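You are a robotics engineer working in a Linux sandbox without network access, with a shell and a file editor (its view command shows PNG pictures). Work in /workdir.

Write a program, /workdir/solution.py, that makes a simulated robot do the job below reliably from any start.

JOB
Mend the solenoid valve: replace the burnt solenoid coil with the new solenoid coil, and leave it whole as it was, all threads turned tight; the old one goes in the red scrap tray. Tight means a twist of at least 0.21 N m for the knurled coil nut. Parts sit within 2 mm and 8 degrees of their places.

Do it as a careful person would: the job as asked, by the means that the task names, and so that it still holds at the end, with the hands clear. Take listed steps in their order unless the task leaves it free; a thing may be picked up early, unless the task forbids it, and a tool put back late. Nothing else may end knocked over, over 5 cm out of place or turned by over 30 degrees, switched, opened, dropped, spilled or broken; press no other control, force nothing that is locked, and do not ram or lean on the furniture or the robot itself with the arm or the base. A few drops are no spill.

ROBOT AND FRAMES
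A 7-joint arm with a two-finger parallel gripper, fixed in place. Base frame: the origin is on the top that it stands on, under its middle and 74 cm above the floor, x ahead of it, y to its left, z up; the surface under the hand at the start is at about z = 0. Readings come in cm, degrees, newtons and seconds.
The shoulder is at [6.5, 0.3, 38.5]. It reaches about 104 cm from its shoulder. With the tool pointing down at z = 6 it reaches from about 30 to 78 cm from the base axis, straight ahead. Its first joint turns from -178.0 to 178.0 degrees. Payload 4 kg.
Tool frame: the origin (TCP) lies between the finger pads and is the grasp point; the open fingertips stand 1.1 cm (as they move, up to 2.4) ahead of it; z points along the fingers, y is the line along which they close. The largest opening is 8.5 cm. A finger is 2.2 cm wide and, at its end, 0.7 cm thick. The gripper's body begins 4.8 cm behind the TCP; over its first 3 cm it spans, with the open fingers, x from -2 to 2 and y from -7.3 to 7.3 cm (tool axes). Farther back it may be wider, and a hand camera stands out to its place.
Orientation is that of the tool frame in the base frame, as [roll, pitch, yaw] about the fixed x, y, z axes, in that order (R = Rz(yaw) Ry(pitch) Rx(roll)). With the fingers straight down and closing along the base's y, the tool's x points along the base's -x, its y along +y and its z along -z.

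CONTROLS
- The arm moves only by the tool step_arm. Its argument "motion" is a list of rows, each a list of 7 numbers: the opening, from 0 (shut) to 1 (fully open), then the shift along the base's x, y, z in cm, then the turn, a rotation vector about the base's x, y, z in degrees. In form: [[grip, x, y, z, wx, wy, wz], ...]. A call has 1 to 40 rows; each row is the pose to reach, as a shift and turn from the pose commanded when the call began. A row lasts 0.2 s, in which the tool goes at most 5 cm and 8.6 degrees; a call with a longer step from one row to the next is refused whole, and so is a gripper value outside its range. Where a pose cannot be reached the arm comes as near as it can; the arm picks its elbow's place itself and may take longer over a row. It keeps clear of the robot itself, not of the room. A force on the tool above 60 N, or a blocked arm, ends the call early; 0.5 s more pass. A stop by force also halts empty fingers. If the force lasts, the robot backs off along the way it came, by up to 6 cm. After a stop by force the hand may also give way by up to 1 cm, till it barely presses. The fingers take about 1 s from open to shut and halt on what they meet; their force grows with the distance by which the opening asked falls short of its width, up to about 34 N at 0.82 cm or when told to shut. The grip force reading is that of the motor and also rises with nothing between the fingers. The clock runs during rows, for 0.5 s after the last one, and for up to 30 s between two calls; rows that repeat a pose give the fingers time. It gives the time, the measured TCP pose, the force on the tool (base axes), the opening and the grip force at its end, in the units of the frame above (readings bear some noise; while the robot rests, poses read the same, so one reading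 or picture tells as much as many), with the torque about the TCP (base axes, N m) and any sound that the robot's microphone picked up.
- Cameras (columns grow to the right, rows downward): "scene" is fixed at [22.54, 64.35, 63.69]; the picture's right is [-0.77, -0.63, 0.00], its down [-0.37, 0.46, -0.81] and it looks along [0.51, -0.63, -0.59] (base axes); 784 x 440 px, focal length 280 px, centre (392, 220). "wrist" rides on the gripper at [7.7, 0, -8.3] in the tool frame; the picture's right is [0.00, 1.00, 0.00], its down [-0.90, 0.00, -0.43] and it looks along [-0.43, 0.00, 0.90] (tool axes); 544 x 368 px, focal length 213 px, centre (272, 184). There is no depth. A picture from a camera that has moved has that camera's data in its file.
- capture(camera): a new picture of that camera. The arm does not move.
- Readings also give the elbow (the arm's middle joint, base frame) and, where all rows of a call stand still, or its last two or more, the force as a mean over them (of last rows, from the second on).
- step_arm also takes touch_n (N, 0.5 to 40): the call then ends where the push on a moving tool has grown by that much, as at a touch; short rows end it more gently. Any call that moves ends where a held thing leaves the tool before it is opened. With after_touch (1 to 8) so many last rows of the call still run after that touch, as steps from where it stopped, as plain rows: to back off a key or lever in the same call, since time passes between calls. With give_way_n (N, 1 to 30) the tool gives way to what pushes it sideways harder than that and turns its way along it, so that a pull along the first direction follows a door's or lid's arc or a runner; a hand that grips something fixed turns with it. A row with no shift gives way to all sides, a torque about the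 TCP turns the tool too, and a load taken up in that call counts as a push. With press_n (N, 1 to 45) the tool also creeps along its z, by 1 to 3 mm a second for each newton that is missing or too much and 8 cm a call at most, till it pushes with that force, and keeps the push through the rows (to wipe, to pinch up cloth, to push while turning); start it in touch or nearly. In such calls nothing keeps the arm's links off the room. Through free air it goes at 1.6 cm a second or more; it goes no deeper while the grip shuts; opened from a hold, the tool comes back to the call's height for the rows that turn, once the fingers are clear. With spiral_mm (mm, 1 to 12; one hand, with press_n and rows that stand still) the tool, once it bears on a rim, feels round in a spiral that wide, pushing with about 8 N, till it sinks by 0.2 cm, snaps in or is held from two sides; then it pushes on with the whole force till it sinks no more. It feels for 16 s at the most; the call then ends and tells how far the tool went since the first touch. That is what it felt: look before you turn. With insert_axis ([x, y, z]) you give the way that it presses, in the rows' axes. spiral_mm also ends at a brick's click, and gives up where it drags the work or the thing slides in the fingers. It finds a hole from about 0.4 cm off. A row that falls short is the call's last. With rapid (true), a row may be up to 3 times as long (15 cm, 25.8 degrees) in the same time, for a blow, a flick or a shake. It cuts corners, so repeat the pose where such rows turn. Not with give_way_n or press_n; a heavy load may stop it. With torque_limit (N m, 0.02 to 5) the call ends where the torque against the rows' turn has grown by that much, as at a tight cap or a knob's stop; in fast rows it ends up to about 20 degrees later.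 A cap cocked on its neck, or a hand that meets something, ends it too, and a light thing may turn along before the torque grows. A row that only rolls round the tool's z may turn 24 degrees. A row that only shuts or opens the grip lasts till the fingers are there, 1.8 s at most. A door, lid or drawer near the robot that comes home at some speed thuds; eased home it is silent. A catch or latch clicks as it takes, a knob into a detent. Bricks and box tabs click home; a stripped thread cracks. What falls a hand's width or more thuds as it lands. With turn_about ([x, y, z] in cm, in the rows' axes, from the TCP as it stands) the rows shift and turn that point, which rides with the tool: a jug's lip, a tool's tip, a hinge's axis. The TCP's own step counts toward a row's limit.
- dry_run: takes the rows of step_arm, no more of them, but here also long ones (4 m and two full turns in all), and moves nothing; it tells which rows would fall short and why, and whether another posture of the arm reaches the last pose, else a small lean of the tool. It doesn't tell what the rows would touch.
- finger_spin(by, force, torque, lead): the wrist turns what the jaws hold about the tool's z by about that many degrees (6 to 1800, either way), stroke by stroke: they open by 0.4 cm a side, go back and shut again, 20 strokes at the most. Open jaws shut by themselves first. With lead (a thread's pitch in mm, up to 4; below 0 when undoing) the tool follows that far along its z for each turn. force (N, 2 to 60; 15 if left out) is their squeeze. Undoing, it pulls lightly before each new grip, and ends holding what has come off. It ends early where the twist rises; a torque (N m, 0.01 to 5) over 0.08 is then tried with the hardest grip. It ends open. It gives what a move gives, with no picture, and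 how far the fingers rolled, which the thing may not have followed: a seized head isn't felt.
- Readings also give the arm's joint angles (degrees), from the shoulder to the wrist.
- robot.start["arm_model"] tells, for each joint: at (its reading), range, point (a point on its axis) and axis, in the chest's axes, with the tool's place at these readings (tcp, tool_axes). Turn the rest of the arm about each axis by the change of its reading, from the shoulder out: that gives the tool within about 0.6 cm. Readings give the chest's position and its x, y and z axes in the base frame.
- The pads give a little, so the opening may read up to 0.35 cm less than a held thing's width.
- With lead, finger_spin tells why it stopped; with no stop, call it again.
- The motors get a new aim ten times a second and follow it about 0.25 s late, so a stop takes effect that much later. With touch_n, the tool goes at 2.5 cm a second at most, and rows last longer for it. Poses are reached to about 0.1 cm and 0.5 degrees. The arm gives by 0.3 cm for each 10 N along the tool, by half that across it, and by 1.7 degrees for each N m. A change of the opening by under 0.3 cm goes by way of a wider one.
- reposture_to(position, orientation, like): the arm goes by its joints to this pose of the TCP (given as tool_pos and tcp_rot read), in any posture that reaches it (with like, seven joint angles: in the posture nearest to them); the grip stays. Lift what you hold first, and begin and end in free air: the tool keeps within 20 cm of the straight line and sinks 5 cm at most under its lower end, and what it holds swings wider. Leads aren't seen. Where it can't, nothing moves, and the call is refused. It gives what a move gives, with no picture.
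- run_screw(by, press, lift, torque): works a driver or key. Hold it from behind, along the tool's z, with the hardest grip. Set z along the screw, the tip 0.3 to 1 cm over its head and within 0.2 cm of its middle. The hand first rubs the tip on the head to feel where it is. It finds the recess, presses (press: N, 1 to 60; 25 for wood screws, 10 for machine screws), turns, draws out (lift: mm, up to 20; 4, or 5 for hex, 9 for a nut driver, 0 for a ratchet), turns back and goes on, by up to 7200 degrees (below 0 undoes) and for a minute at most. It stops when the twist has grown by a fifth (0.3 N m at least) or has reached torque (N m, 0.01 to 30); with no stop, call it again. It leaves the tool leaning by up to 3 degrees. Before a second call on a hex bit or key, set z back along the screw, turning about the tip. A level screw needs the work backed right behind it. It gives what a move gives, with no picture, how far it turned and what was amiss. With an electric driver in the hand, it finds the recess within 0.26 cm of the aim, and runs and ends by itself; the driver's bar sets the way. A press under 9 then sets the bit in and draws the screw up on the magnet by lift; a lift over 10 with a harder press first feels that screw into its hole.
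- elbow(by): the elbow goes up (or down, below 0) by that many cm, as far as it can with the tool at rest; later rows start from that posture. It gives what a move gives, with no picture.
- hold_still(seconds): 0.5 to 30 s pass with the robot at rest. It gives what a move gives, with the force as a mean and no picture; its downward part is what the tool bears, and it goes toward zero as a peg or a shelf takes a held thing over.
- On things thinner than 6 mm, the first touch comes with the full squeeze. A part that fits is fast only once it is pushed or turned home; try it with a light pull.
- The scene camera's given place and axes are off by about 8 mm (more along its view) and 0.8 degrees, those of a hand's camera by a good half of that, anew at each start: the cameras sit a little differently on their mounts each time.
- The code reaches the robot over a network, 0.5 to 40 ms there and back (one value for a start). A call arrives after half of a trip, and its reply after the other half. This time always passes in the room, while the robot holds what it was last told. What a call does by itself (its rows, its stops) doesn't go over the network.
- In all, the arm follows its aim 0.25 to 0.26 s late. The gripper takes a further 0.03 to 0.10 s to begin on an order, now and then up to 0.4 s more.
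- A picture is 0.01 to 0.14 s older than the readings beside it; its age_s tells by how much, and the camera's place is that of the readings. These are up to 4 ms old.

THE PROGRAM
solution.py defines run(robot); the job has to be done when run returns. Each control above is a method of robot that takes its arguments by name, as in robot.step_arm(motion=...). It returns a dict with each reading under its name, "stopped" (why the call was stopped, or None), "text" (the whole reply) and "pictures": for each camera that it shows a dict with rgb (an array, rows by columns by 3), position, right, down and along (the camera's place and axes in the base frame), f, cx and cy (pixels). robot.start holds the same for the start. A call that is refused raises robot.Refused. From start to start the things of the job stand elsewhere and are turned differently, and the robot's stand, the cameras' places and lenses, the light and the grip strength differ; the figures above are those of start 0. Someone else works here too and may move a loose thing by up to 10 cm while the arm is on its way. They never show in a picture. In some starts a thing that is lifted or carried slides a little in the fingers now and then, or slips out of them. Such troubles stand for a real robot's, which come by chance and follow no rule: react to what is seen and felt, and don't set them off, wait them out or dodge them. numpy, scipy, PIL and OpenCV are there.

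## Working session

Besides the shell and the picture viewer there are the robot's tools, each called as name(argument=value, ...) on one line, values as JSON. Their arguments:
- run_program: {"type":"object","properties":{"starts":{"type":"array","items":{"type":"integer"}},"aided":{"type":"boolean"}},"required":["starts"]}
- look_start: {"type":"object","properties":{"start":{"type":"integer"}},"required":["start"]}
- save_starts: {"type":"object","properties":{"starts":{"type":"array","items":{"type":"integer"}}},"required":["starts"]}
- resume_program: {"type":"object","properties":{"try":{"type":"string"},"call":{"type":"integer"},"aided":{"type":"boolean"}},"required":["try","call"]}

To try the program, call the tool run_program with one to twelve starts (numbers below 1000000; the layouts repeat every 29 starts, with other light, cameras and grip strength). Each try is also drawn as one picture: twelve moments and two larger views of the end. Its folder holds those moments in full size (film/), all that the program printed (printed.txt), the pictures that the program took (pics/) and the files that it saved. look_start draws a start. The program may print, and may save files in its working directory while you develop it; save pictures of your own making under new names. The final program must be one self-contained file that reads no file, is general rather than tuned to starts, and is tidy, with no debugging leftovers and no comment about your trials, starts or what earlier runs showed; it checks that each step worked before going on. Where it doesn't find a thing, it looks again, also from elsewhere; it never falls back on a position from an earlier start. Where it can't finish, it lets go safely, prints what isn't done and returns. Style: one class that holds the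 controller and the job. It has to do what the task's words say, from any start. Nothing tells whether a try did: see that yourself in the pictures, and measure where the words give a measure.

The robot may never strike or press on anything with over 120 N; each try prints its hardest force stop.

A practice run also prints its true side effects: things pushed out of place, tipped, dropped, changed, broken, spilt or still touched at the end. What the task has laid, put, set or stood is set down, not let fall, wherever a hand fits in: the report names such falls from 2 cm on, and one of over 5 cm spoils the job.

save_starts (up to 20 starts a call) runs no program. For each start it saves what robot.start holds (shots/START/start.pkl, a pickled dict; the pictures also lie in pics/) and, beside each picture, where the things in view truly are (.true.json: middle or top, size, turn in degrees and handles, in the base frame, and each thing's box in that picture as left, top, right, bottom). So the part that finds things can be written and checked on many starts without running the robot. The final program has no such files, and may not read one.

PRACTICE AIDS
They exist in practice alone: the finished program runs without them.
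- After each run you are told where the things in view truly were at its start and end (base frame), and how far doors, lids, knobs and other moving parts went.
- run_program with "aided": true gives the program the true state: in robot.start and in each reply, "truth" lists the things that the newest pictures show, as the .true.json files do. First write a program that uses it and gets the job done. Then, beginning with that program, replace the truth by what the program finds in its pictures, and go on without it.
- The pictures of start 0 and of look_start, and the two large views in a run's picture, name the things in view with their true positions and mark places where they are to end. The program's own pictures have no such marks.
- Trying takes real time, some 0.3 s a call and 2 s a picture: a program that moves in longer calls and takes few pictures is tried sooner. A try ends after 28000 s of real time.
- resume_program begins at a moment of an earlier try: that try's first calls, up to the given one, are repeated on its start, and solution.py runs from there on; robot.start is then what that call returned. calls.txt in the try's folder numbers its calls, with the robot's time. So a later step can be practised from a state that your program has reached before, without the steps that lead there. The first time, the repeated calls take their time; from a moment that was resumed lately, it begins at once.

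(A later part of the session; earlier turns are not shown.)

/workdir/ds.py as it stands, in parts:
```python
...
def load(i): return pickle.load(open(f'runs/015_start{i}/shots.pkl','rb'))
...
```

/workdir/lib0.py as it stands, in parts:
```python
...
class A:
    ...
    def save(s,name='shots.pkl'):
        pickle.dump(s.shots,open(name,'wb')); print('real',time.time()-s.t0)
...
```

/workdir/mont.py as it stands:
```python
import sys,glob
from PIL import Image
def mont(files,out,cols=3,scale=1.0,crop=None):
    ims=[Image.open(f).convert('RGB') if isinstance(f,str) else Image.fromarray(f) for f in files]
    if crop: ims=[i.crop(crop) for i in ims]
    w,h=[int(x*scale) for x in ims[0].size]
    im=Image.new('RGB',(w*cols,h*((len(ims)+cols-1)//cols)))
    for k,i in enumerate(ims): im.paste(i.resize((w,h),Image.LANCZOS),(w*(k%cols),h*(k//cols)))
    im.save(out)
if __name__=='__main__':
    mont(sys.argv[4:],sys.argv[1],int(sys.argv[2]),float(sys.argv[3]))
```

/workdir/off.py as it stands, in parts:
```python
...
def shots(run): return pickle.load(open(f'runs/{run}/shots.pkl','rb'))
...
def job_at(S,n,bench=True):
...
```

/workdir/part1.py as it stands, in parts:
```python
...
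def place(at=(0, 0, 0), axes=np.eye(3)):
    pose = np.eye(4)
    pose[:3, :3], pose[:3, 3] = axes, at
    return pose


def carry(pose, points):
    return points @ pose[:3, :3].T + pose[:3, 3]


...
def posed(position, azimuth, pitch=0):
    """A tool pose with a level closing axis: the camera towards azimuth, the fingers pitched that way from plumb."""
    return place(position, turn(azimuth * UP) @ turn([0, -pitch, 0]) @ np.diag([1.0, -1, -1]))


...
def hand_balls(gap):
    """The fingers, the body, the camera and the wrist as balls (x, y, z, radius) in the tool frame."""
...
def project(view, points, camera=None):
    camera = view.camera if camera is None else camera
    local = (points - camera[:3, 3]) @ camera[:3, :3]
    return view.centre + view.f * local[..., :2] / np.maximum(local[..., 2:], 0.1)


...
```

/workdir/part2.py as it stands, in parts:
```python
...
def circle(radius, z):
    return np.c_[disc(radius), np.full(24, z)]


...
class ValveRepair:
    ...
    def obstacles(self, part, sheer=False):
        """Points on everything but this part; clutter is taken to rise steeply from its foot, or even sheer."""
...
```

```bash
cd /workdir; sed -n 420,802p part2.py; cat dev.py; cat lg.sh ed.py off.py
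```

```text
        return marked if part.lug else marked @ TOPSY

    def seen_on_stem(self, part):
        """Looks at the stem, from a second side if need be; if the part is on it, notes how it sits."""
        others, front = self.others(part), self.face_valve()
        aside = np.copysign(45, wrap(bearing(self.stem) - bearing(front[:3, 0])))
        for pose in (front, nudge(front, np.r_[0, 0, 1.5, 0, 0, aside])):
            self.travel(pose)
            view, heights = self.look(), np.arange(part.seat, STEM_TOP + part.half + 0.5, 0.8)
            match = best_of(view, part.model, [raised(self.valve, z) for z in heights], ON_STEM, others)
            if part.lug:
                match = best_of(view, part.model, spun(match.pose, 15), ON_STEM, others)
            if match.quality > 0.5 and match.colour > 0.3:
                seated = match.pose[2, 3] < part.seat + (0.9 if part is self.spacer else 0.3)
                part.pose = place(self.stem + (part.seat if seated else match.pose[2, 3]) * UP,
                                  turn(bearing(match.pose[:3, 0]) * UP))
                part.fell = False
                return True
        return False

    def search(self, part):
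        """Spots where the part may be: where it last was, then what shows from higher up and from all round."""
        last, tried = self.stem if part.pose is None else part.pose[:3, 3], []
        route = [(last, 36, None)]
        route += [(last + reach * heading(angle), 34, angle) for reach in (14, 32) for angle in range(0, 360, 60)]
        if part.pose is not None and last[2] < 5:
            yield last
        for point, height, azimuth in route:
            for spot in self.sightings(self.look_at(point, height, azimuth), part)[:3]:
                if all(apart(spot, earlier) > 1.5 for earlier in tried):
                    tried.append(spot)
                    yield spot

    def find(self, part):
        """Notes where the part is now. Failing a clear match it may have been knocked over, and a fair one will do."""
        if part.pose is not None and apart(part.pose[:3, 3], self.stem) < 8 and self.seen_on_stem(part):
            return
        best = Bag(quality=0)
        for spot in self.search(part):
            best = max(best, self.close_look(part, spot), key=lambda match: match.quality)
            if best.quality > 0.72:
                break
        if best.quality < 0.72 and not part.fell:
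            part.fell = True
            return self.find(part)
        if best.quality < 0.55:
            raise RuntimeError(f'the {part.name} is not to be found')
        part.pose = best.pose
        self.note_footprint(part.model, part.pose)
        if tilt(part.pose) < 8 and self.obstacles(part).query(part.pose[:3, 3])[0] > part.radius + 1.5:
            part.fell = False

    def gauge(self):
        """Measures how the held part sits in the fingers, where it may have sagged or swung."""
        part, view = self.held, self.look()
        pads = self.tool @ place(1.6 * UP)
        swung = [pads @ place(axes=turn([0, lean, 0])) @ np.linalg.inv(pads) @ part.pose
                 for lean in (range(-60, 61, 10) if part.fell else (0, -7, 7))]
        matches = [best_of(view, part.model, [raised(pose, -sag) for pose in swung], ANYHOW, reach=6, tries=2)
                   for sag in np.arange(0, part.half + 0.3, 0.4)]
        drift_cost = 0 if part.fell else 25
        match = max(matches, key=lambda match: match.evidence - drift_cost * apart(match.pose[:3, 3], part.pose[:3, 3]))
        if match.quality < 0.4:
            return False
        part.pose, part.grip = match.pose, np.linalg.inv(self.tool) @ match.pose
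        return True

    # ------------------------------------------------------------ taking up and setting down

    def pinch(self, part, axes, depth):
        """The tool pose with these axes whose fingertips come to depth on the part's axis, as far as its lug allows."""
        fingers, axis = axes[:, 2], part.pose[:3, 2]
        end = axis if fingers @ axis < 0.05 else -axis
        aslant = fingers - (fingers @ end) * end
        if part.lug and abs(axes[:, 1] @ part.pose[:3, 0]) > 0.6:
            depth = max(depth, 1.35)
        tip = part.pose[:3, 3] + (depth + 1.1 * np.linalg.norm(aslant)) * end + aslant
        pose = place(tip - 2.2 * fingers, axes)
        return raised(pose, max(0, self.support(tip) + 0.1 - lowest_corner(pose, 2 * part.radius)))

    def grasps(self, part):
        """Ways to take a part off the bench, as (cost, tool pose); the cheap ones let a fallen part be stood up."""
        lug = bearing(part.pose[:3, 0] if part.lug else self.valve[:3, 0])
        if tilt(part.pose) < 25:
            for swing, pitch in itertools.product(range(-180, 180, 10), (0, 12, 20, 28, 36)):
                pose = self.pinch(part, posed(0, lug + swing, pitch)[:3, :3], part.depth - 2.2)
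                awkward = not in_reach(posed(self.stem + 15 * UP, bearing(self.valve[:3, 0]) + swing))
                cost = abs(swing) / 120 + 3 * (pitch > 0) + pitch / 10
                yield cost + part.lug * ((35 < abs(swing) < 145) + 3 * awkward), pose
            return
        axis = part.pose[:3, 2]
        if lying(part.pose):
            ways = [(bearing(axis) + swing, roll) for swing in (0, 180) for roll in (0, -12, 12, -24, 24)]
        else:
            ways = [(lug + swing, 0) for swing in range(0, 360, 15)]
        for (azimuth, roll), pitch in itertools.product(ways, PITCHES):
            pose = self.pinch(part, turn(roll * axis) @ posed(0, azimuth, pitch)[:3, :3], -1)
            upright = righting(np.linalg.inv(pose) @ part.pose)
            cost = min(extra + np.abs(wrap(upright + quarter - np.array(PITCHES))).min() / 10
                       for quarter, extra in ((0, 0), (90, 3), (-90, 3)))
            on_lug = part.lug * abs(pose[:3, 1] @ part.pose[:3, 0])
            yield cost * (part is not self.burnt) + abs(pitch) / 40 + abs(roll) / 10 + on_lug, pose

    def choose(self, options, gap, obstacles):
        """Of these (cost, tool pose) the best pose that the arm reaches with room around the hand."""
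        best, least = None, np.inf
        for cost, pose in sorted(options, key=lambda option: option[0]):
            if cost < least and in_reach(pose) and in_reach(raised(pose, 15)):
                room = self.room([raised(pose, rise) for rise in (0, 2, 5, 9)], gap, obstacles)
                cost += 2 * max(0, 1.5 - room) + 20 * max(0, -room)
                if cost < least:
                    best, least = pose, cost
        if best is None:
            raise RuntimeError('a place that the hand has to go to is out of reach')
        return best

    def take(self, part):
        """Grips the part, which has just been found, and lifts it."""
        if self.on_stem(part) and part is self.nut:
            return self.unscrew()
        if self.on_stem(part):
            swing = wrap(bearing(part.pose[:3, 0]) - bearing(self.stem)) if part.lug else 0
            pose = self.face_valve(max(part.pose[2, 3] + part.depth, PALM_STOP))
            if part.lug:
                pose = posed(pose[:3, 3], bearing(self.stem) + (swing if abs(swing) < 150 else wrap(swing + 180)))
            self.opening = (2 * part.radius + 1.8) / 8.5
            self.travel(raised(pose, 20 - pose[2, 3]))
            self.move(raised(pose, 1.5))
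        else:
            self.opening = (2 * part.radius + 2.2) / 8.5
            pose = self.choose(self.grasps(part), 8.5 * self.opening, self.obstacles(part))
            self.travel(raised(pose, 4 + part.half))
            match = best_of(self.look(), part.model, [part.pose], ON_LEVEL, self.others(part), reach=4)
            if match.quality < (0.3 if part.fell else 0.45):
                raise InterruptedError(f'the {part.name} is no longer where it was')
            pose[:3, 3] += match.pose[:3, 3] - part.pose[:3, 3]
            part.pose = match.pose
        if self.move(pose, pace=0.5, touch_n=8):
            self.move(raised(self.tool, 4))
            raise InterruptedError(f'the fingers met something on their way to the {part.name}')
        self.settle(pose, 0.08)
        self.clasp(part)
        self.lift()

    def clasp(self, part):
        wide = self.opening
        self.jaws(0)
        if not 2 * part.radius - 0.6 < self.gap < 2 * part.radius + 1.3:
            self.jaws(wide)
            raise InterruptedError(f'the fingers missed the {part.name}')
        self.held, part.grip = part, np.linalg.inv(self.tool) @ part.pose
        part.grip[1, 3] *= self.gap > 2 * part.radius + 0.4

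    def let_go(self):
        self.held = None
        self.jaws(min(1.0, (self.gap + 1.7) / 8.5))

    def lower(self, pose):
        """Sets the held part down by touch, with the tool at about this pose; a place that fails is not used again."""
        part = self.held
        try:
            self.travel(raised(pose, 4.5))
            if not self.move(raised(pose, -1.5), pace=0.3, touch_n=3) or self.tool[2, 3] > pose[2, 3] + 1.2:
                raise InterruptedError(f'the {part.name} found no footing')
        except InterruptedError:
            if self.held:
                self.shunned.append((pose @ part.grip)[:3, 3])
            raise
        self.let_go()
        self.move(raised(self.tool, 6))

    def resting(self, point, azimuth, pitch):
        """The tool pose at which the held part rests on this point."""
        part, pose = self.held, posed(0, azimuth, pitch)
        lie = pose @ part.grip
        bottom = min(carry(lie, part.model.edge)[:, 2].min(), lowest_corner(pose, self.gap))
        return place(point - lie[:3, 3] * FLAT - bottom * UP) @ pose

    def footings(self, outward):
        """Ways to set the held part down, as (cost, azimuth, pitch).

        Within 30 degrees of upright it rights itself. Else it is laid with its top outward, ready for a better grip.
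        """
        part = self.held
        if tilt(part.grip) > 170:
            front = bearing(self.valve[:3, 0]) + part.lug * bearing(part.grip[:3, 0])
            return [(abs(swing) / 60, front + swing, 0) for swing in (0, -30, 30, -60, 60, 180)]
        ways, exact = [], np.clip(righting(part.grip), PITCHES[0], PITCHES[-1])
        for swing, pitch in itertools.product(range(-135, 136, 15), (*PITCHES, exact)):
            lie = posed(0, outward + swing, pitch) @ part.grip
            cost = abs(pitch) / 40 + abs(swing) / 120
            if tilt(lie) < 30:
                ways.append((cost + tilt(lie) / 9, outward + swing, pitch))
            elif abs(tilt(lie) - 90) < 25:
                askew = abs(wrap(bearing(lie[:3, 2]) - outward))
                ways.append((cost + 5 + abs(tilt(lie) - 90) / 5 + askew / 60, outward + swing, pitch))
        return ways or [(abs(swing) / 60, outward + swing, 0) for swing in (0, -60, 60)]

    def park(self):
        """Sets the held part down on free bench near the valve, as nearly upright as the grip allows."""
        part = self.held
        self.gauge()
        tipped, obstacles, depth = tilt(part.grip) <= 170, self.obstacles(part), self.open_bench()
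        cells = CELLS[::3, ::3][depth[::3, ::3] > 7]
        cells = cells[(apart(cells) > 45) & (apart(cells) < (62 if tipped else 68))]
        space = np.minimum(obstacles.query(cells + UP)[0], 10 if tipped else 7.5)
        detour = (apart(cells, part.pose[:3, 3]) + apart(cells, self.stem)) / (12 if tipped else 20)
        cost = detour - space - np.minimum(pick(depth, cells - CELLS[0, 0]), 16) / 8
        cost += sum(20 * (apart(cells, spot) < 10) for spot in self.shunned)
        options = [(cost[index] + extra, self.resting(cells[index], azimuth, pitch)) for index in np.argsort(cost)[:30]
                   for extra, azimuth, pitch in self.footings(bearing(cells[index]))]
        part.fell = part.fell or tipped
        self.lower(self.choose(options, self.gap + 2.1, obstacles))

    def fetch(self, part):
        """Ends with the part held straight in the fingers over the stem, standing it up and gripping anew as needed."""
        for _ in range(8):
            self.find(part)
            self.take(part)
            straight = not part.fell and self.gauge() and part.grip[2, 2] < -np.cos(np.radians(8))
            if straight and in_reach(self.mounting(part, 20)):
                return
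            self.park()
        raise RuntimeError(f'the {part.name} could not be gripped straight')

    # ------------------------------------------------------------ taking the valve apart

    def nut_grip(self, side):
        """The tool pose round the nut at the start of a stroke: side is -1 for undoing, 1 for doing up."""
        return posed(self.stem + (self.nut.pose[2, 3] + self.nut.depth) * UP, bearing(self.stem) + side * STROKE / 2)

    def unscrew(self):
        """Turns the nut back, stroke by stroke, till a light pull lifts it; ends holding it."""
        nut = self.nut
        self.opening = 0.5
        self.travel(raised(self.nut_grip(-1), 3.5))
        for _ in range(16):
            self.settle(self.nut_grip(-1), 0.08)
            self.clasp(nut)
            self.held = None
            self.twist(STROKE)
            nut.pose = raised(nut.pose, THREAD_PITCH * STROKE / 360)
            if nut.pose[2, 3] > nut.seat + 0.75 * THREAD_LENGTH:
                height = self.tool[2, 3]
                self.step(np.outer([0.2, 0.4, 0.6, 0.6, 0.6, 0.6], [0, 0, 1, 0, 0, 0]))
                if self.tool[2, 3] > height + 0.35 and self.gap > 2:
                    self.held = nut
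                    return self.lift()
                self.step([[0, 0, -0.6, 0, 0, 0]] * 2)
            self.jaws(0.47)
            self.twist(-STROKE)
            if nut.pose[2, 3] > nut.seat + 1.3 * THREAD_LENGTH:
                break
        raise InterruptedError('the nut does not come off')

    def take_off(self, part):
        """Takes the part off the stem and parks it; one that fell off on the way is looked for and left."""
        self.find(part)
        if self.on_stem(part):
            self.take(part)
            self.park()

    def scrap(self):
        """Sets the burnt coil down in the tray, and sees that it is there."""
        part = self.burnt
        for _ in range(5):
            self.find(self.tray)
            self.find(part)
            if self.in_tray(part.pose[:3, 3]):
                return
            self.take(part)
            self.gauge()
            self.find(self.tray)
            middle = self.tray.pose[:3, 3] + TRAY_FLOOR * UP
            options = [(abs(swing) / 120 + pitch / 10 + near / 2,
                        self.resting(middle - near * unit(middle * FLAT), bearing(middle) + swing, pitch))
                       for swing in range(-150, 151, 30) for pitch in (0, 6, 12, 18, 24, 30) for near in (0, 1.5)]
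            self.lower(self.choose(options, self.gap + 2.1, self.obstacles(part)))
        raise RuntimeError('the burnt coil is not in the tray')

    # ------------------------------------------------------------ putting it together

    def mounting(self, part, height):
        """The tool pose that holds the part on the stem's line with its middle at this height."""
        if part.lug:
            return raised(self.valve, height) @ np.linalg.inv(part.grip)
        pose = self.nut_grip(1) if part is self.nut else self.face_valve()
        return place(self.stem + height * UP - (pose @ part.grip)[:3, 3]) @ pose

    def hover(self, part):
        """Brings the held part into line just over the stem's tip."""
        height = STEM_TOP + 1.2 + part.half
        self.travel(self.mounting(part, height))
        if not self.gauge():
            raise InterruptedError(f'the {part.name} sits askew in the fingers')
        self.settle(self.mounting(part, height))

    def slide_down(self, part):
        """Lowers the held part along the stem, feeling for the way where it catches, and lets go at its seat."""
        for aside in [0 * UP] + [0.12 * heading(angle) for angle in (0, 180, 90, 270)] + [0 * UP]:
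            self.hover(part)
            goal = place(aside) @ self.mounting(part, part.seat - 0.5)
            goal[2, 3] = max(goal[2, 3], PALM_STOP)
            self.settle(raised(goal, self.tool[2, 3] - goal[2, 3]))
            self.move(goal, pace=0.4, touch_n=6)
            if self.tool[2, 3] < goal[2, 3] + 1.2:
                return self.let_go()
            self.lift()
        raise InterruptedError(f'the {part.name} does not go down the stem')

    def misturned(self, part):
        return wrap(bearing(part.pose[:3, 0]) - bearing(self.valve[:3, 0])) if part.lug else 0

    def put_on(self, part):
        """Puts the part on the stem and sees that it is down, a coil with its lug towards the ports."""
        for _ in range(5):
            if self.seated(part) and abs(self.misturned(part)) < 3.5:
                return
            self.fetch(part)
            self.slide_down(part)
            self.lift()
            if not self.seen_on_stem(part):
                part.fell = True
                self.find(part)
        raise RuntimeError(f'the {part.name} does not sit right')

    def start_thread(self):
        nut = self.nut
        self.fetch(nut)
        self.hover(nut)
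        touched = self.move(self.mounting(nut, nut.seat), pace=0.2, touch_n=4)
        if not touched or nut.pose[2, 3] > nut.seat + THREAD_LENGTH + 0.5:
            raise InterruptedError('the nut does not sit on the thread')
        self.held = None

    def screw_on(self):
        """Runs the nut down, stroke by stroke, and tightens it once it is seen to be home."""
        nut, jams = self.nut, 0
        self.start_thread()
        nut.pose = raised(self.valve, nut.seat)
        for _ in range(22):
            stiff = self.twist(-STROKE, torque_limit=0.17)
            self.jaws(0.47)
            if stiff:
                self.lift()
                if not self.seen_on_stem(nut):
                    nut.fell = True
                    raise InterruptedError('the nut came off the stem')
                self.settle(self.nut_grip(1), 0.08)
                if self.seated(nut) and self.tighten():
                    return self.lift()
                jams += nut.pose[2, 3] > nut.seat + THREAD_LENGTH / 2
                if jams > 2:
                    raise InterruptedError('the nut jams on its thread')
            self.settle(self.nut_grip(1), 0.08)
            self.clasp(nut)
            self.held = None
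        raise InterruptedError('the nut does not come tight')

    def tighten(self):
        """Tells whether the twist rose to a torque well over the one that counts as tight."""
        for torque in TORQUES:
            self.reading = self.robot.finger_spin(by=90, force=30, lead=10 * THREAD_PITCH, torque=torque)
            self.opening = 0.47
            if 'twist' in (self.reading['stopped'] or ''):
                return True
        return False

    def inspect(self):
        """A last look at the whole valve and at the way that each coil faces."""
        self.travel(self.face_valve())
        view = self.look()
        for part in (self.upper, self.new):
            poses = [raised(self.valve, part.seat) @ place(axes=turn(angle * UP)) for angle in range(-45, 46, 15)]
            part.pose = best_of(view, part.model, poses, ON_STEM, self.others(part)).pose
            if abs(self.misturned(part)) > 8:
                raise RuntimeError(f'the {part.name} has turned on the stem')
        if likeness(view, self.others(self.burnt), np.eye(4)).quality < 0.6:
            raise RuntimeError('the valve does not look whole')


def run(robot):
    ValveRepair(robot).run()


import pickle as _pk, time as _tm, traceback as _tb, functools as _ft
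np.set_printoptions(precision=2, suppress=True, linewidth=200)
_L=[]; _S=[]; _D=[0]
def _d(x):
    if isinstance(x,Bag) and hasattr(x,'name'): return x.name
    if isinstance(x,Bag) and hasattr(x,'colour'): return f'q{x.quality:.2f}/c{x.colour:.2f}@{_d(x.pose)}'
    if isinstance(x,Bag): return 'view'
    if isinstance(x,np.ndarray) and x.shape==(4,4): return f'{x[:3,3]}y{bearing(x[:3,0]):.0f}t{tilt(x):.0f}'
    if isinstance(x,(list,tuple)): return '('+','.join(map(_d,x))+')'
    if isinstance(x,float): return f'{x:.2f}'
    return str(x)[:40]
def _wrap(name):
    f=getattr(ValveRepair,name)
    def g(self,*a,**k):
        if name=='move' and not k: return f(self,*a,**k)
        n=len(_L); _L.append(''); _D[0]+=1; t=self.reading['time']; r=''
        try:
            res=f(self,*a,**k); r=_d(res) if res is not None else ''; return res
        except Exception as e: r='!!'+repr(e)[:90]; raise
        finally:
            _D[0]-=1; p=[x for x in a if isinstance(x,Bag) and hasattr(x,'name')] or ([self.held] if self.held else [])
            x=''
            if name in('find','seen_on_stem','gauge','take') and p and p[0].pose is not None: x=_d(p[0].pose)
            if name=='gauge' and p: x+=' grip '+_d(p[0].grip)+f' gap {self.gap}'
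            if name in('move','twist','lower','tighten','clasp','look_at','overlook'): x=f"{_d(self.tool)} F{self.reading['force']} T{self.reading['wrist_torque'][2]} g{self.gap} {self.reading['grip_force']} q{[round(v) for v in self.reading['joint angles']]}"
            _L[n]=f"{t:6.1f} {' '*_D[0]}{name}{_d([v for v in a if name not in ('move','choose')])} -> {r} {x}"
    setattr(ValveRepair,name,g)
for _n in 'find_valve find take_off scrap put_on screw_on inspect take park lower fetch gauge seen_on_stem sightings right_way_round close_look look_at unscrew hover slide_down tighten move twist clasp recover valve_in choose overlook'.split(): _wrap(_n)
import sys as _sys
_best=best_of
def best_of(view,model,*a,**k):
    m=_best(view,model,*a,**k); fr=_sys._getframe(1); p=fr.f_locals.get('part')
    if p is not None: _Q.append((fr.f_code.co_name,p.name,p.fell,len(_S)-1,round(float(m.quality),2),round(float(m.colour),2)))
    return m
_Q=[]
_look=ValveRepair.look
def _lk(self):
    rb=self.robot; c=rb.capture(camera='wrist'); pic=dict(c['pictures']['wrist'])
    T=[t for t in c.get('truth') or [] if 'tilt' in t]
    _S.append(dict(pic=pic,p=self.tool[:3,3],R=self.tool[:3,:3],gap=self.gap,truth=c.get('truth'),mount=self.mount,t=self.reading['time'],valve=self.valve,poses={p.name:p.pose for p in self.parts+[self.tray]}))
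    _L.append(f"{self.reading['time']:6.1f} {' '*_D[0]}#{len(_S)-1}")
    self.robot=Bag(capture=lambda camera: c)
    try: return _look(self)
    finally: self.robot=rb
ValveRepair.look=_lk
def run(robot):
    job=ValveRepair(robot); t=_tm.time()
    try: globals().get('_main',ValveRepair.run)(job)
    except Exception: _L.append(_tb.format_exc()); print(_tb.format_exc()[-500:])
    finally:
        open('log.txt','w').write('\n'.join(_L)+'\n'); _pk.dump(_S,open('shots.pkl','wb')); _pk.dump(_Q,open('q.pkl','wb'))
        print('real',round(_tm.time()-t),'troubles',[l.split('!!')[1].split('(',1)[1][5:28] for l in _L if '!!' in l and l[7]!=' '][:8])
#!/bin/bash
# lg.sh run pattern n
awk -v p="$2" '$0~p{f=1} f' runs/$1/log.txt | grep -v -e 'twist(' -e 'clasp(coil nut' -e sightings -e ' #[0-9]*$' | sed -e 's/ T[-0-9.]* g/ g/' -e 's/  */ /g' -e 's/\[ /[/g' | head -${3:-40} | cut -c1-${4:-140}
import re
def sub(path, old, new):
    s=open(path).read()
    assert s.count(old)==1,(s.count(old),old[:70])
    open(path,'w').write(s.replace(old,new))
def subdef(path, name, new, indent='    '):
    s=open(path).read()
    m=re.search(rf'^{indent}def {name}\(.*?(?=^{indent}def |^{indent}# ---|^{indent}@|^def |^# ---|^class |\Z)',s,re.S|re.M)
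    tail=m.group(0)[len(m.group(0).rstrip('\n')):]
    open(path,'w').write(s[:m.start()]+new.strip('\n')+tail+s[m.end():])
import pickle, numpy as np
exec(open('part1.py').read()+open('part2.py').read())
np.set_printoptions(precision=2, suppress=True, linewidth=200)
from mont import mont
def shots(run): return pickle.load(open(f'runs/{run}/shots.pkl','rb'))
def view_of(x): return make_view(x['pic'],x['mount'],place(x['p'],x['R']),x['gap'])
def job_at(S,n,bench=True):
    job=ValveRepair(Bag(start=None)); x=S[n]; job.mount=x['mount']; job.valve=x['valve']
    for p in job.parts+[job.tray]:
        p.pose=x['poses'][p.name]
    if bench:
        for y in S[:n+1]:
            v=view_of(y); px=project(v,CELLS); job.bare+=pick(v.bench,px); job.in_sight+=pick(v.free,px)
    job.note_footprint(BODY,job.valve)
    for p in job.parts+[job.tray]:
        if p.pose is not None and p.pose[2,3]<5: job.note_footprint(p.model,p.pose)
    return job,view_of(x)
def show(m): return f'q{m.quality:.2f} c{m.colour:.2f} e{m.evidence:.0f} {m.pose[:3,3]} y{bearing(m.pose[:3,0]):.0f} t{tilt(m.pose):.0f}'
def draw(view, items, size=400, pad=8):
    P = np.vstack([edges_seen(view, m, pose)[1] for m, pose in items])
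    c = (P.min(0) + P.max(0)) / 2; h = (P.max(0) - P.min(0)).max() / 2 + pad
    s = size / (2*h)
    M = np.array([[s, 0, -(c[0]-h) * s], [0, s, -(c[1]-h) * s]])
    im = cv2.warpAffine(view.image.clip(0,255).astype(np.uint8), M, (size,size), flags=cv2.INTER_CUBIC)
    for p in P @ M[:, :2].T + M[:, 2]: cv2.circle(im, tuple(np.round(p).astype(int)), 1, (0, 255, 0), -1)
    return im
```

```bash
cd /workdir; ./lg.sh 037_start91 'screw_on' 45 170; ls runs/037_start91 runs/037_start91/film; cat runs/037_start91/printed.txt
```

```text
 409.5 screw_on() -> !!InterruptedError('the fingers met something on their way to the coil nut') 
 409.5 fetch(coil nut) -> !!InterruptedError('the fingers met something on their way to the coil nut') 
 409.5 find(coil nut) -> [48.26 -22.65 0.85]y0t0
 409.5 close_look(coil nut,[48.25 -22.62 0.85]) -> q0.95/c0.93@[48.26 -22.65 0.85]y0t0 
 409.5 look_at([48.25 -22.62 0.85],22) -> view [52.13 -18.76 21.94]y-135t180 F[0.2, 0.7, -0.5] g5.92 0.0 q[0, 40, 37, 92, -27, 57, -90]
 411.0 take(coil nut) -> !!InterruptedError('the fingers met something on their way to the coil nut') [48.27 -22.64 0.85]y4t0
 411.0 choose() -> [48.26 -22.65 2.65]y-135t180 
 414.6 move() -> True [48.35 -22.65 5.73]y-135t180 F[-0.7, -0.2, 0.7] g5.2 0.1 q[-12, 54, 25, 101, -39, 34, -73]
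 417.8 recover() -> 
 418.7 screw_on() -> !!InterruptedError('the fingers met something on their way to the coil nut') 
 418.7 fetch(coil nut) -> !!InterruptedError('the fingers met something on their way to the coil nut') 
 418.7 find(coil nut) -> [48.23 -22.66 0.85]y0t0
 418.7 close_look(coil nut,[48.27 -22.64 0.85]) -> q0.93/c0.84@[48.23 -22.66 0.85]y0t0 
 418.7 look_at([48.27 -22.64 0.85],22) -> view [52.1 -18.73 22.04]y-135t180 F[0.1, -0.4, 0.3] g5.2 0.0 q[0, 40, 37, 92, -28, 57, -89]
 418.7 move() -> False [48.38 -22.63 21.95]y-135t180 F[0.0, -0.1, 0.3] g5.2 0.1 q[-5, 38, 37, 96, -27, 55, -83]
 421.8 take(coil nut) -> !!InterruptedError('the fingers met something on their way to the coil nut') [48.25 -22.63 0.85]y1t0
 421.8 choose() -> [48.23 -22.66 2.65]y-135t180 
 425.4 move() -> True [48.34 -22.79 5.73]y-135t180 F[0.5, -0.9, 0.9] g5.2 0.0 q[-12, 54, 26, 101, -39, 34, -73]
 428.5 recover() -> 
 429.4 screw_on() -> !!InterruptedError('the fingers met something on their way to the coil nut') 
 429.4 fetch(coil nut) -> !!InterruptedError('the fingers met something on their way to the coil nut') 
 429.4 find(coil nut) -> [48.24 -22.67 0.85]y0t0
 429.4 close_look(coil nut,[48.25 -22.63 0.85]) -> q0.94/c0.81@[48.24 -22.67 0.85]y0t0 
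 429.4 look_at([48.25 -22.63 0.85],22) -> view [52.08 -18.73 22. ]y-135t180 F[0.3, -0.4, 0.2] g5.2 0.0 q[0, 40, 37, 92, -28, 57, -90]
 429.4 move() -> False [48.3 -22.68 22.06]y-135t180 F[-0.5, 0.4, 0.5] g5.2 0.1 q[-5, 38, 37, 96, -27, 55, -83]
 432.5 take(coil nut) -> !!InterruptedError('the fingers met something on their way to the coil nut') [48.27 -22.67 0.85]y3t0
 432.5 choose() -> [48.24 -22.67 2.65]y-135t180 
 436.0 move() -> True [48.33 -22.61 5.74]y-135t180 F[-0.7, -0.3, 1.7] g5.2 0.0 q[-12, 54, 26, 101, -39, 34, -73]
 439.2 recover() -> 
 440.1 screw_on() -> !!InterruptedError('the fingers met something on their way to the coil nut') 
 440.1 fetch(coil nut) -> !!InterruptedError('the fingers met something on their way to the coil nut') 
 440.1 find(coil nut) -> [48.23 -22.67 0.85]y0t0
 440.1 close_look(coil nut,[48.27 -22.67 0.85]) -> q0.92/c0.82@[48.23 -22.67 0.85]y0t0 
 440.1 look_at([48.27 -22.67 0.85],22) -> view [52.11 -18.69 21.94]y-135t180 F[-0.8, 0.5, -0.7] g5.2 0.0 q[1, 40, 37, 92, -28, 57, -89]
 440.1 move() -> False [48.32 -22.67 22.05]y-135t180 F[0.4, 1.3, 0.4] g5.2 0.1 q[-5, 38, 38, 96, -27, 55, -83]
 443.2 take(coil nut) -> !!InterruptedError('the fingers met something on their way to the coil nut') [48.26 -22.63 0.85]y4t0
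 443.2 choose() -> [48.23 -22.67 2.65]y-135t180 
 446.8 move() -> True [48.26 -22.69 5.74]y-135t180 F[-0.8, -0.3, 1.6] g5.2 0.1 q[-12, 54, 26, 101, -40, 34, -73]
 449.9 recover() -> 
 450.8 screw_on() -> !!InterruptedError('the fingers met something on their way to the coil nut') 
 450.8 fetch(coil nut) -> !!InterruptedError('the fingers met something on their way to the coil nut') 
 450.8 find(coil nut) -> [48.25 -22.69 0.85]y0t0
 450.8 close_look(coil nut,[48.26 -22.63 0.85]) -> q0.92/c0.84@[48.25 -22.69 0.85]y0t0 
 450.8 look_at([48.26 -22.63 0.85],22) -> view [52.14 -18.71 21.9 ]y-135t180 F[0.5, 0.4, -0.8] g5.2 0.0 q[1, 40, 37, 93, -28, 57, -89]
 450.8 move() -> False [48.24 -22.6 22.22]y-135t180 F[0.5, -0.2, -0.1] g5.2 0.0 q[-4, 38, 38, 97, -27, 55, -83]
runs/037_start91:
calls.txt
film
film.png
log.txt
pics
printed.txt
q.pkl
shots.pkl
solution.py

runs/037_start91/film:
00_0s.png
01_31s.png
02_56s.png
03_81s.png
04_105s.png
05_133s.png
06_180s.png
07_225s.png
08_281s.png
09_352s.png
10_436s.png
11_519s.png
Stopped: the fingers met something on their way to the coil nut. Not done: screw the nut tight; check the tray; check the valve.
real 585 troubles ['coil nut slipped out of', 'fingers met something o', 'fingers met something o', 'fingers met something o', 'fingers met something o', 'fingers met something o', 'fingers met something o', 'fingers met something o']
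```

```bash
cd /workdir; cat > t33.py <<'E'
from off import *
S=shots('037_start91')
ts=[(i,round(x['t'])) for i,x in enumerate(S)]
print(ts[-30:])
i=[i for i,x in enumerate(S) if x['t']>411][0]
job,v=job_at(S,i)
print(job.valve, [ (p.name,p.pose[:3,3]) for p in job.parts])
print(carry(np.linalg.inv(job.valve), job.nut.pose[:3,3]))
import PIL.Image as I
a=np.hstack([S[i-1]['pic']['rgb'],S[i]['pic']['rgb']]); I.fromarray(a).resize((1632,552)).save('v/a.png')
ob=job.obstacles(job.nut)
for z in (5.7,2.65):
    pose=posed(np.array([48.26,-22.65,z]),-135)
    b=hand_balls(5.2); c=carry(pose,b[:,:3]); d,ix=ob.query(c); 
    for k in np.argsort(d-b[:,3])[:4]: print(z,b[k],round(d[k]-b[k,3],2),carry(np.linalg.inv(job.valve),ob.data[ix[k]]))
for t in S[i]['truth']: print(t)
E
python3 t33.py
```

```text
[(30, 341), (31, 344), (32, 352), (33, 359), (34, 376), (35, 378), (36, 382), (37, 391), (38, 397), (39, 410), (40, 411), (41, 415), (42, 422), (43, 425), (44, 432), (45, 436), (46, 443), (47, 447), (48, 454), (49, 458), (50, 465), (51, 468), (52, 475), (53, 479), (54, 486), (55, 490), (56, 497), (57, 501), (58, 508), (59, 512)]
[[ -0.71   0.71   0.    52.35]
 [ -0.71  -0.71   0.   -15.6 ]
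 [  0.     0.     1.    -0.  ]
 [  0.     0.     0.     1.  ]] [('coil nut', array([ 48.26, -22.65,   0.85])), ('sound coil', array([ 52.35, -15.6 ,  12.85])), ('spacer', array([ 52.35, -15.6 ,  10.25])), ('burnt coil', array([ 73.29, -32.64,   2.54])), ('new coil', array([ 52.35, -15.6 ,   7.65]))]
[7.87 2.12 0.85]
5.7 [ 0.   0.  -8.8  4. ] 1.07 [ 3.01  0.87 13.78]
5.7 [-0.7  -2.95  1.8   0.5 ] 2.12 [5.3  3.77 2.58]
5.7 [  0.    0.  -13.    4.5] 2.53 [ 3.01  0.87 13.78]
5.7 [-0.7   2.95  1.8   0.5 ] 2.54 [ 5.3  -2.83  2.58]
2.65 [  0.    0.  -13.    4.5] 0.85 [ 3.01  0.87 13.78]
2.65 [ 0.   0.  -8.8  4. ] 1.04 [ 3.01  0.87 11.92]
2.65 [-0.7  -2.95  1.8   0.5 ] 1.75 [5.02 5.35 0.22]
2.65 [-0.7   2.95  1.8   0.5 ] 1.76 [ 5.02 -0.59  0.22]
{'name': 'solenoid coil', 'centre': [51.9, -15.9, 7.7], 'size': [4.2, 5.2, 4.3], 'yaw': -46.0, 'tilt': 0, 'foot_top_z': [5.5, 9.8]}
{'name': 'coil spacer', 'centre': [52.3, -15.6, 10.3], 'size': [4.2, 4.2, 0.9], 'yaw': -45.0, 'tilt': 0, 'foot_top_z': [9.8, 10.7]}
{'name': 'solenoid coil', 'centre': [52.0, -15.9, 12.9], 'size': [4.2, 5.2, 4.3], 'yaw': -45.0, 'tilt': 0, 'foot_top_z': [10.7, 15.0]}
{'name': 'knurled coil nut', 'centre': [48.2, -22.6, 0.9], 'size': [3.0, 3.0, 1.7], 'yaw': -167.0, 'tilt': 0, 'foot_top_z': [0.0, 1.7]}
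{'name': 'burnt solenoid coil', 'centre': [73.7, -32.8, 2.6], 'size': [4.2, 5.2, 4.3], 'yaw': 67.0, 'tilt': 0, 'foot_top_z': [0.4, 4.7]}
{'name': 'red scrap tray', 'top': [73.5, -32.5, 0.4], 'size': [12.8, 10.8], 'yaw': -45.0}
{'name': 'scrap tray', 'centre': [73.5, -32.5, 1.5], 'size': [14.0, 12.0, 3.0], 'yaw': -45.0, 'tilt': 0, 'foot_top_z': [0.0, 3.0]}
{'name': 'leaflet', 'centre': [68.5, 4.3, 13.3], 'size': [42.0, 19.3, 26.5], 'yaw': -52.0, 'tilt': 0, 'foot_top_z': [0.0, 26.5]}
```

View /workdir/v/a.png

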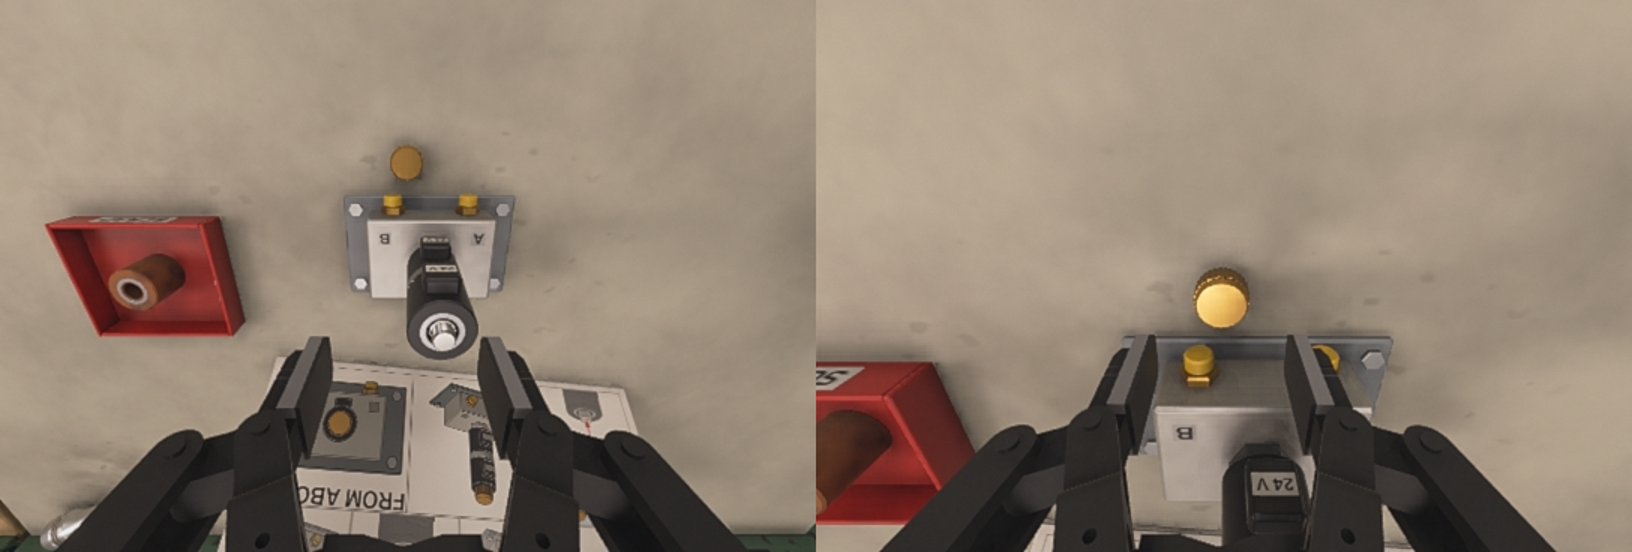

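View /workdir/runs/037_start91/film/10_436s.png

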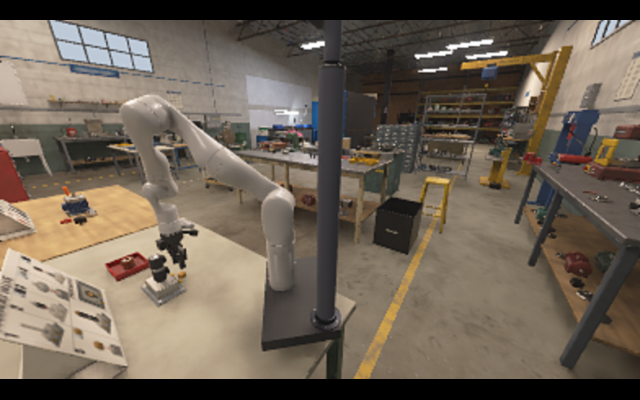

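```bash
cd /workdir; python3 - <<'E'
import PIL.Image as I, json
a=I.open('runs/037_start91/film/10_436s.png'); print(a.size)
b=I.open('start0/pics/000_scene.png'); print(b.size)
f=I.open('runs/037_start91/film.png'); print(f.size)
o=I.new('RGB',(1500,700))
o.paste(a.crop((120,190,220,310)).resize((583,700),I.BICUBIC),(0,0))
o.paste(b.resize((900,505)),(600,0))
o.save('v/a.png')
E
grep -n "436\|43[3-7]\." runs/037_start91/calls.txt | head
```

```text
(640, 400)
(784, 440)
(1280, 1000)
252:252 434.3 s step_arm
253:253 436.0 s step_arm
254:254 436.1 s capture
255:255 437.9 s step_arm
```

View /workdir/v/a.png

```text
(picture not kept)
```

```bash
cd /workdir; ls shots | head -50 | tr '\n' ' '; python3 - <<'E'
import PIL.Image as I, json, pickle, numpy as np, glob
exec(open('part1.py').read())
import cv2
o=I.new('RGB',(1600,800))
for k,s in enumerate([0,3,4,7,9,12,15,20]):
    try: d=pickle.load(open(f'shots/{s}/start.pkl','rb'))
    except Exception as e: print(e); continue
    p=d['pictures']['scene']
    R=Rotation.from_euler('xyz',d['tcp_rot'],degrees=True).as_matrix(); T=place(d['tool_pos'],R)
    cam=place(p['position'],np.array([p['right'],p['down'],p['along']]).T)
    v=Bag(camera=cam,centre=np.array([p['cx'],p['cy']])-.5,f=p['f'])
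    c=project(v,carry(T,np.array([0,0,-9.])))
    h=p['f']*16/np.linalg.norm(carry(T,np.array([0,0,-9.]))-cam[:3,3]); sc=200/h
    M=np.array([[sc,0,-(c[0]-h)*sc],[0,sc,-(c[1]-h)*sc]])
    im=cv2.warpAffine(np.asarray(p['rgb']),M,(400,400),flags=cv2.INTER_CUBIC)
    for b in hand_balls(8.5):
        q=carry(T,b[:3]); px=project(v,q)@M[:,:2].T+M[:,2]; r=b[3]*p['f']/((q-cam[:3,3])@cam[:3,2])*sc
        if b[3]>2.3: cv2.circle(im,tuple(np.round(px).astype(int)),int(r),(0,255,0),1)
    o.paste(I.fromarray(im),(k%4*400,k//4*400))
o.save('v/a.png')
E
```

```text
0 1 10 11 12 13 14 15 16 17 18 19 2 20 21 22 23 24 25 26 27 28 29 3 30 31 32 33 34 35 36 37 38 39 4 5 6 7 8 9 
```

View /workdir/v/a.png

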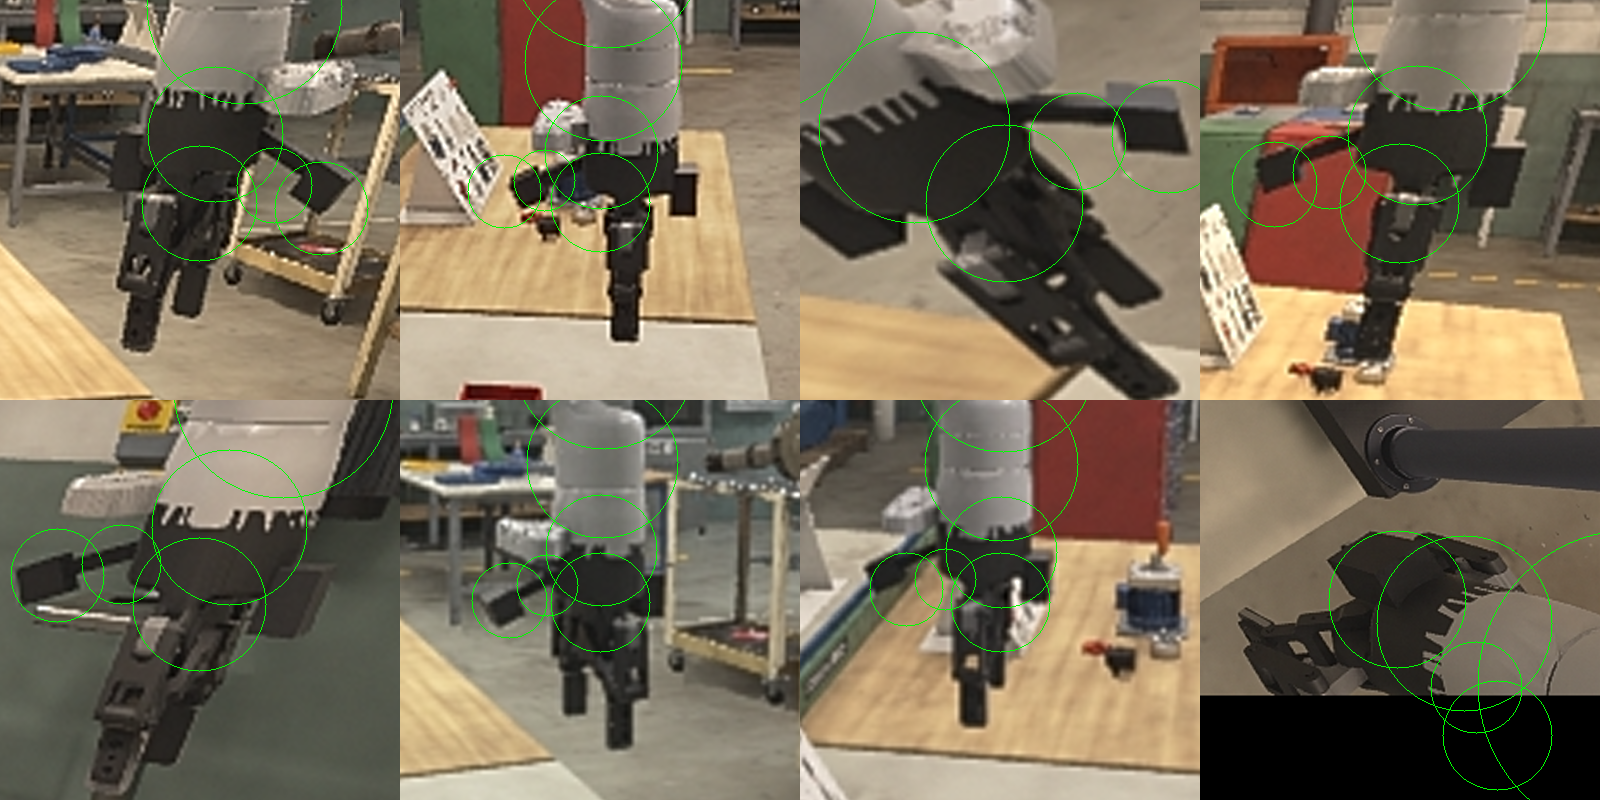

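```bash
cd /workdir; ./lg.sh 037_start86 'put_on' 60 150 | grep -v -e close_look -e look_at -e choose -e 'hover' -e 'travel'
```

```text
 289.2 put_on(new coil) -> !!InterruptedError('the new coil is no longer where it was') 
 289.2 fetch(new coil) -> !!InterruptedError('the new coil is no longer where it was') 
 289.2 find(new coil) -> [56.86 19.65 2.14]y-86t0
 292.1 take(new coil) -> !!InterruptedError('the new coil is no longer where it was') [56.86 19.65 2.14]y-86t0
 297.4 recover() -> 
 298.4 put_on(new coil) -> !!InterruptedError('the new coil does not go down the stem') 
 298.4 fetch(new coil) -> 
 298.4 find(new coil) -> [52.27 17.61 2.14]y-100t0
 298.4 move() -> False [56.72 19.49 22.24]y-86t180 F[-0.1, 0.0, 0.8] g6.4 0.0 q[50, 52, 57, 82, -45, 70, -74]
 301.3 move() -> False [56.42 25.22 36.16]y-86t180 F[0.6, 0.6, 0.2] g6.4 0.1 q[53, 45, 60, 64, -38, 90, -88]
 307.6 take(new coil) -> [52.23 17.59 7.15]y-94t0
 310.9 move() -> False [52.28 17.64 5.12]y-100t180 F[0.1, 0.5, -0.1] g6.4 0.1 q[50, 64, 49, 98, -62, 50, -72]
 315.4 clasp(new coil) -> [52.34 17.62 5.04]y-100t180 F[-0.7, -0.3, -0.3] g4.11 38.9 q[49, 64, 49, 98, -62, 50, -72]
 316.9 move() -> False [52.24 17.59 10.05]y-100t180 F[-0.2, -0.6, -2.0] g4.11 38.8 q[51, 59, 52, 98, -57, 54, -75]
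 318.8 gauge() -> True [52.27 17.57 7.14]y-91t1 grip [0.02 -0.04 2.91]y-8t179 gap 4.11
 318.8 slide_down(new coil) -> 
 318.8 move() -> False [52.4 17.71 22.27]y-100t180 F[-0.2, -0.4, -2.0] g4.11 39.1 q[55, 49, 62, 93, -46, 67, -82]
 324.5 gauge() -> True [43.75 23.97 19.19]y-45t0 grip [0.02 0.01 2.89]y-9t179 gap 4.11
 331.6 move() -> False [43.86 23.98 11.3 ]y-54t179 F[-2.1, 4.0, -1.4] g4.11 38.8 q[59, 50, 43, 107, -49, 44, -42]
 339.7 move() -> False [43.85 23.91 19.72]y-54t179 F[0.8, 0.5, 0.1] g5.82 0.0 q[63, 41, 50, 104, -40, 54, -50]
 342.2 seen_on_stem(new coil) -> True [43.87 24. 7.65]y136t0
 342.2 move() -> False [43.8 23.9 21.93]y-54t179 F[-0.3, -0.3, -0.5] g5.82 0.1 q[65, 40, 52, 103, -38, 57, -51]
 344.6 fetch(new coil) -> 
 344.6 find(new coil) -> [43.87 24. 7.65]y-42t0
 344.6 seen_on_stem(new coil) -> True [43.87 24. 7.65]y-42t0
 346.1 take(new coil) -> [43.92 24.04 19.59]y-42t0
 350.0 move() -> False [43.7 24.04 11.29]y-42t180 F[0.5, 1.0, -0.2] g6.0 0.0 q[58, 49, 40, 107, -46, 42, -33]
 352.8 clasp(new coil) -> [43.88 23.98 11.33]y-41t180 F[-0.6, -0.1, -0.1] g4.2 39.2 q[58, 48, 40, 107, -46, 42, -32]
 354.3 move() -> False [43.92 24.02 23.27]y-41t180 F[0.2, 0.2, -2.8] g4.2 38.4 q[64, 37, 50, 102, -34, 57, -42]
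 357.2 gauge() -> True [43.87 24.08 19.54]y-42t1 grip [-0.07 0. 3.73]y1t179 gap 4.2
 357.2 slide_down(new coil) -> !!InterruptedError('the new coil does not go down the stem') 
 358.8 gauge() -> True [43.88 23.99 19.39]y-45t0 grip [-0.1 0. 3.7]y1t179 gap 4.2
 365.9 move() -> True [43.96 23.94 16.15]y-44t179 F[-2.2, 3.5, -1.9] g4.2 38.8 q[60, 44, 45, 106, -42, 48, -38]
 370.2 move() -> False [44.06 23.79 23.14]y-44t179 F[-0.2, -0.4, -3.3] g4.2 38.9 q[64, 37, 50, 102, -34, 57, -44]
 373.4 gauge() -> True [43.82 23.94 19.29]y-45t1 grip [-0.13 0.03 3.68]y1t179 gap 4.2
 380.5 move() -> True [43.94 23.97 13.96]y-45t180 F[-2.1, 0.5, -1.0] g4.2 38.9 q[60, 46, 43, 107, -43, 45, -38]
 386.0 move() -> False [44.12 23.74 23.34]y-45t179 F[-0.1, -0.5, -2.1] g4.2 38.7 q[64, 37, 50, 102, -33, 57, -46]
 390.7 gauge() -> True [43.84 24.02 19.35]y-45t3 grip [-0.16 0.01 3.66]y1t177 gap 4.2
 395.6 move() -> True [43.76 24.04 15.71]y-45t177 F[2.4, 1.0, -3.2] g4.2 39.2 q[64, 44, 45, 107, -40, 44, -42]
 400.1 move() -> False [43.61 23.87 23.31]y-45t177 F[0.1, 0.9, -2.1] g4.2 38.5 q[68, 37, 51, 104, -32, 54, -48]
 404.6 gauge() -> True [43.85 24.08 19.25]y-45t1 grip [-0.16 0.01 3.68]y1t178 gap 4.2
 411.7 move() -> True [43.91 24.07 20.65]y-45t178 F[0.0, 0.1, -2.6] g4.2 39.0 q[65, 40, 49, 104, -35, 52, -45]
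 413.8 move() -> False [43.93 24.04 23.38]y-45t178 F[1.4, -0.6, -2.0] g4.2 39.1 q[67, 37, 51, 103, -32, 55, -48]
 417.6 gauge() -> True [43.81 24.08 19.24]y-45t0 grip [-0.21 0.02 3.67]y1t177 gap 4.2
 424.7 move() -> True [43.82 23.98 16.18]y-44t177 F[1.6, 3.2, -3.2] g4.2 39.0 q[63, 43, 45, 107, -40, 45, -41]
```

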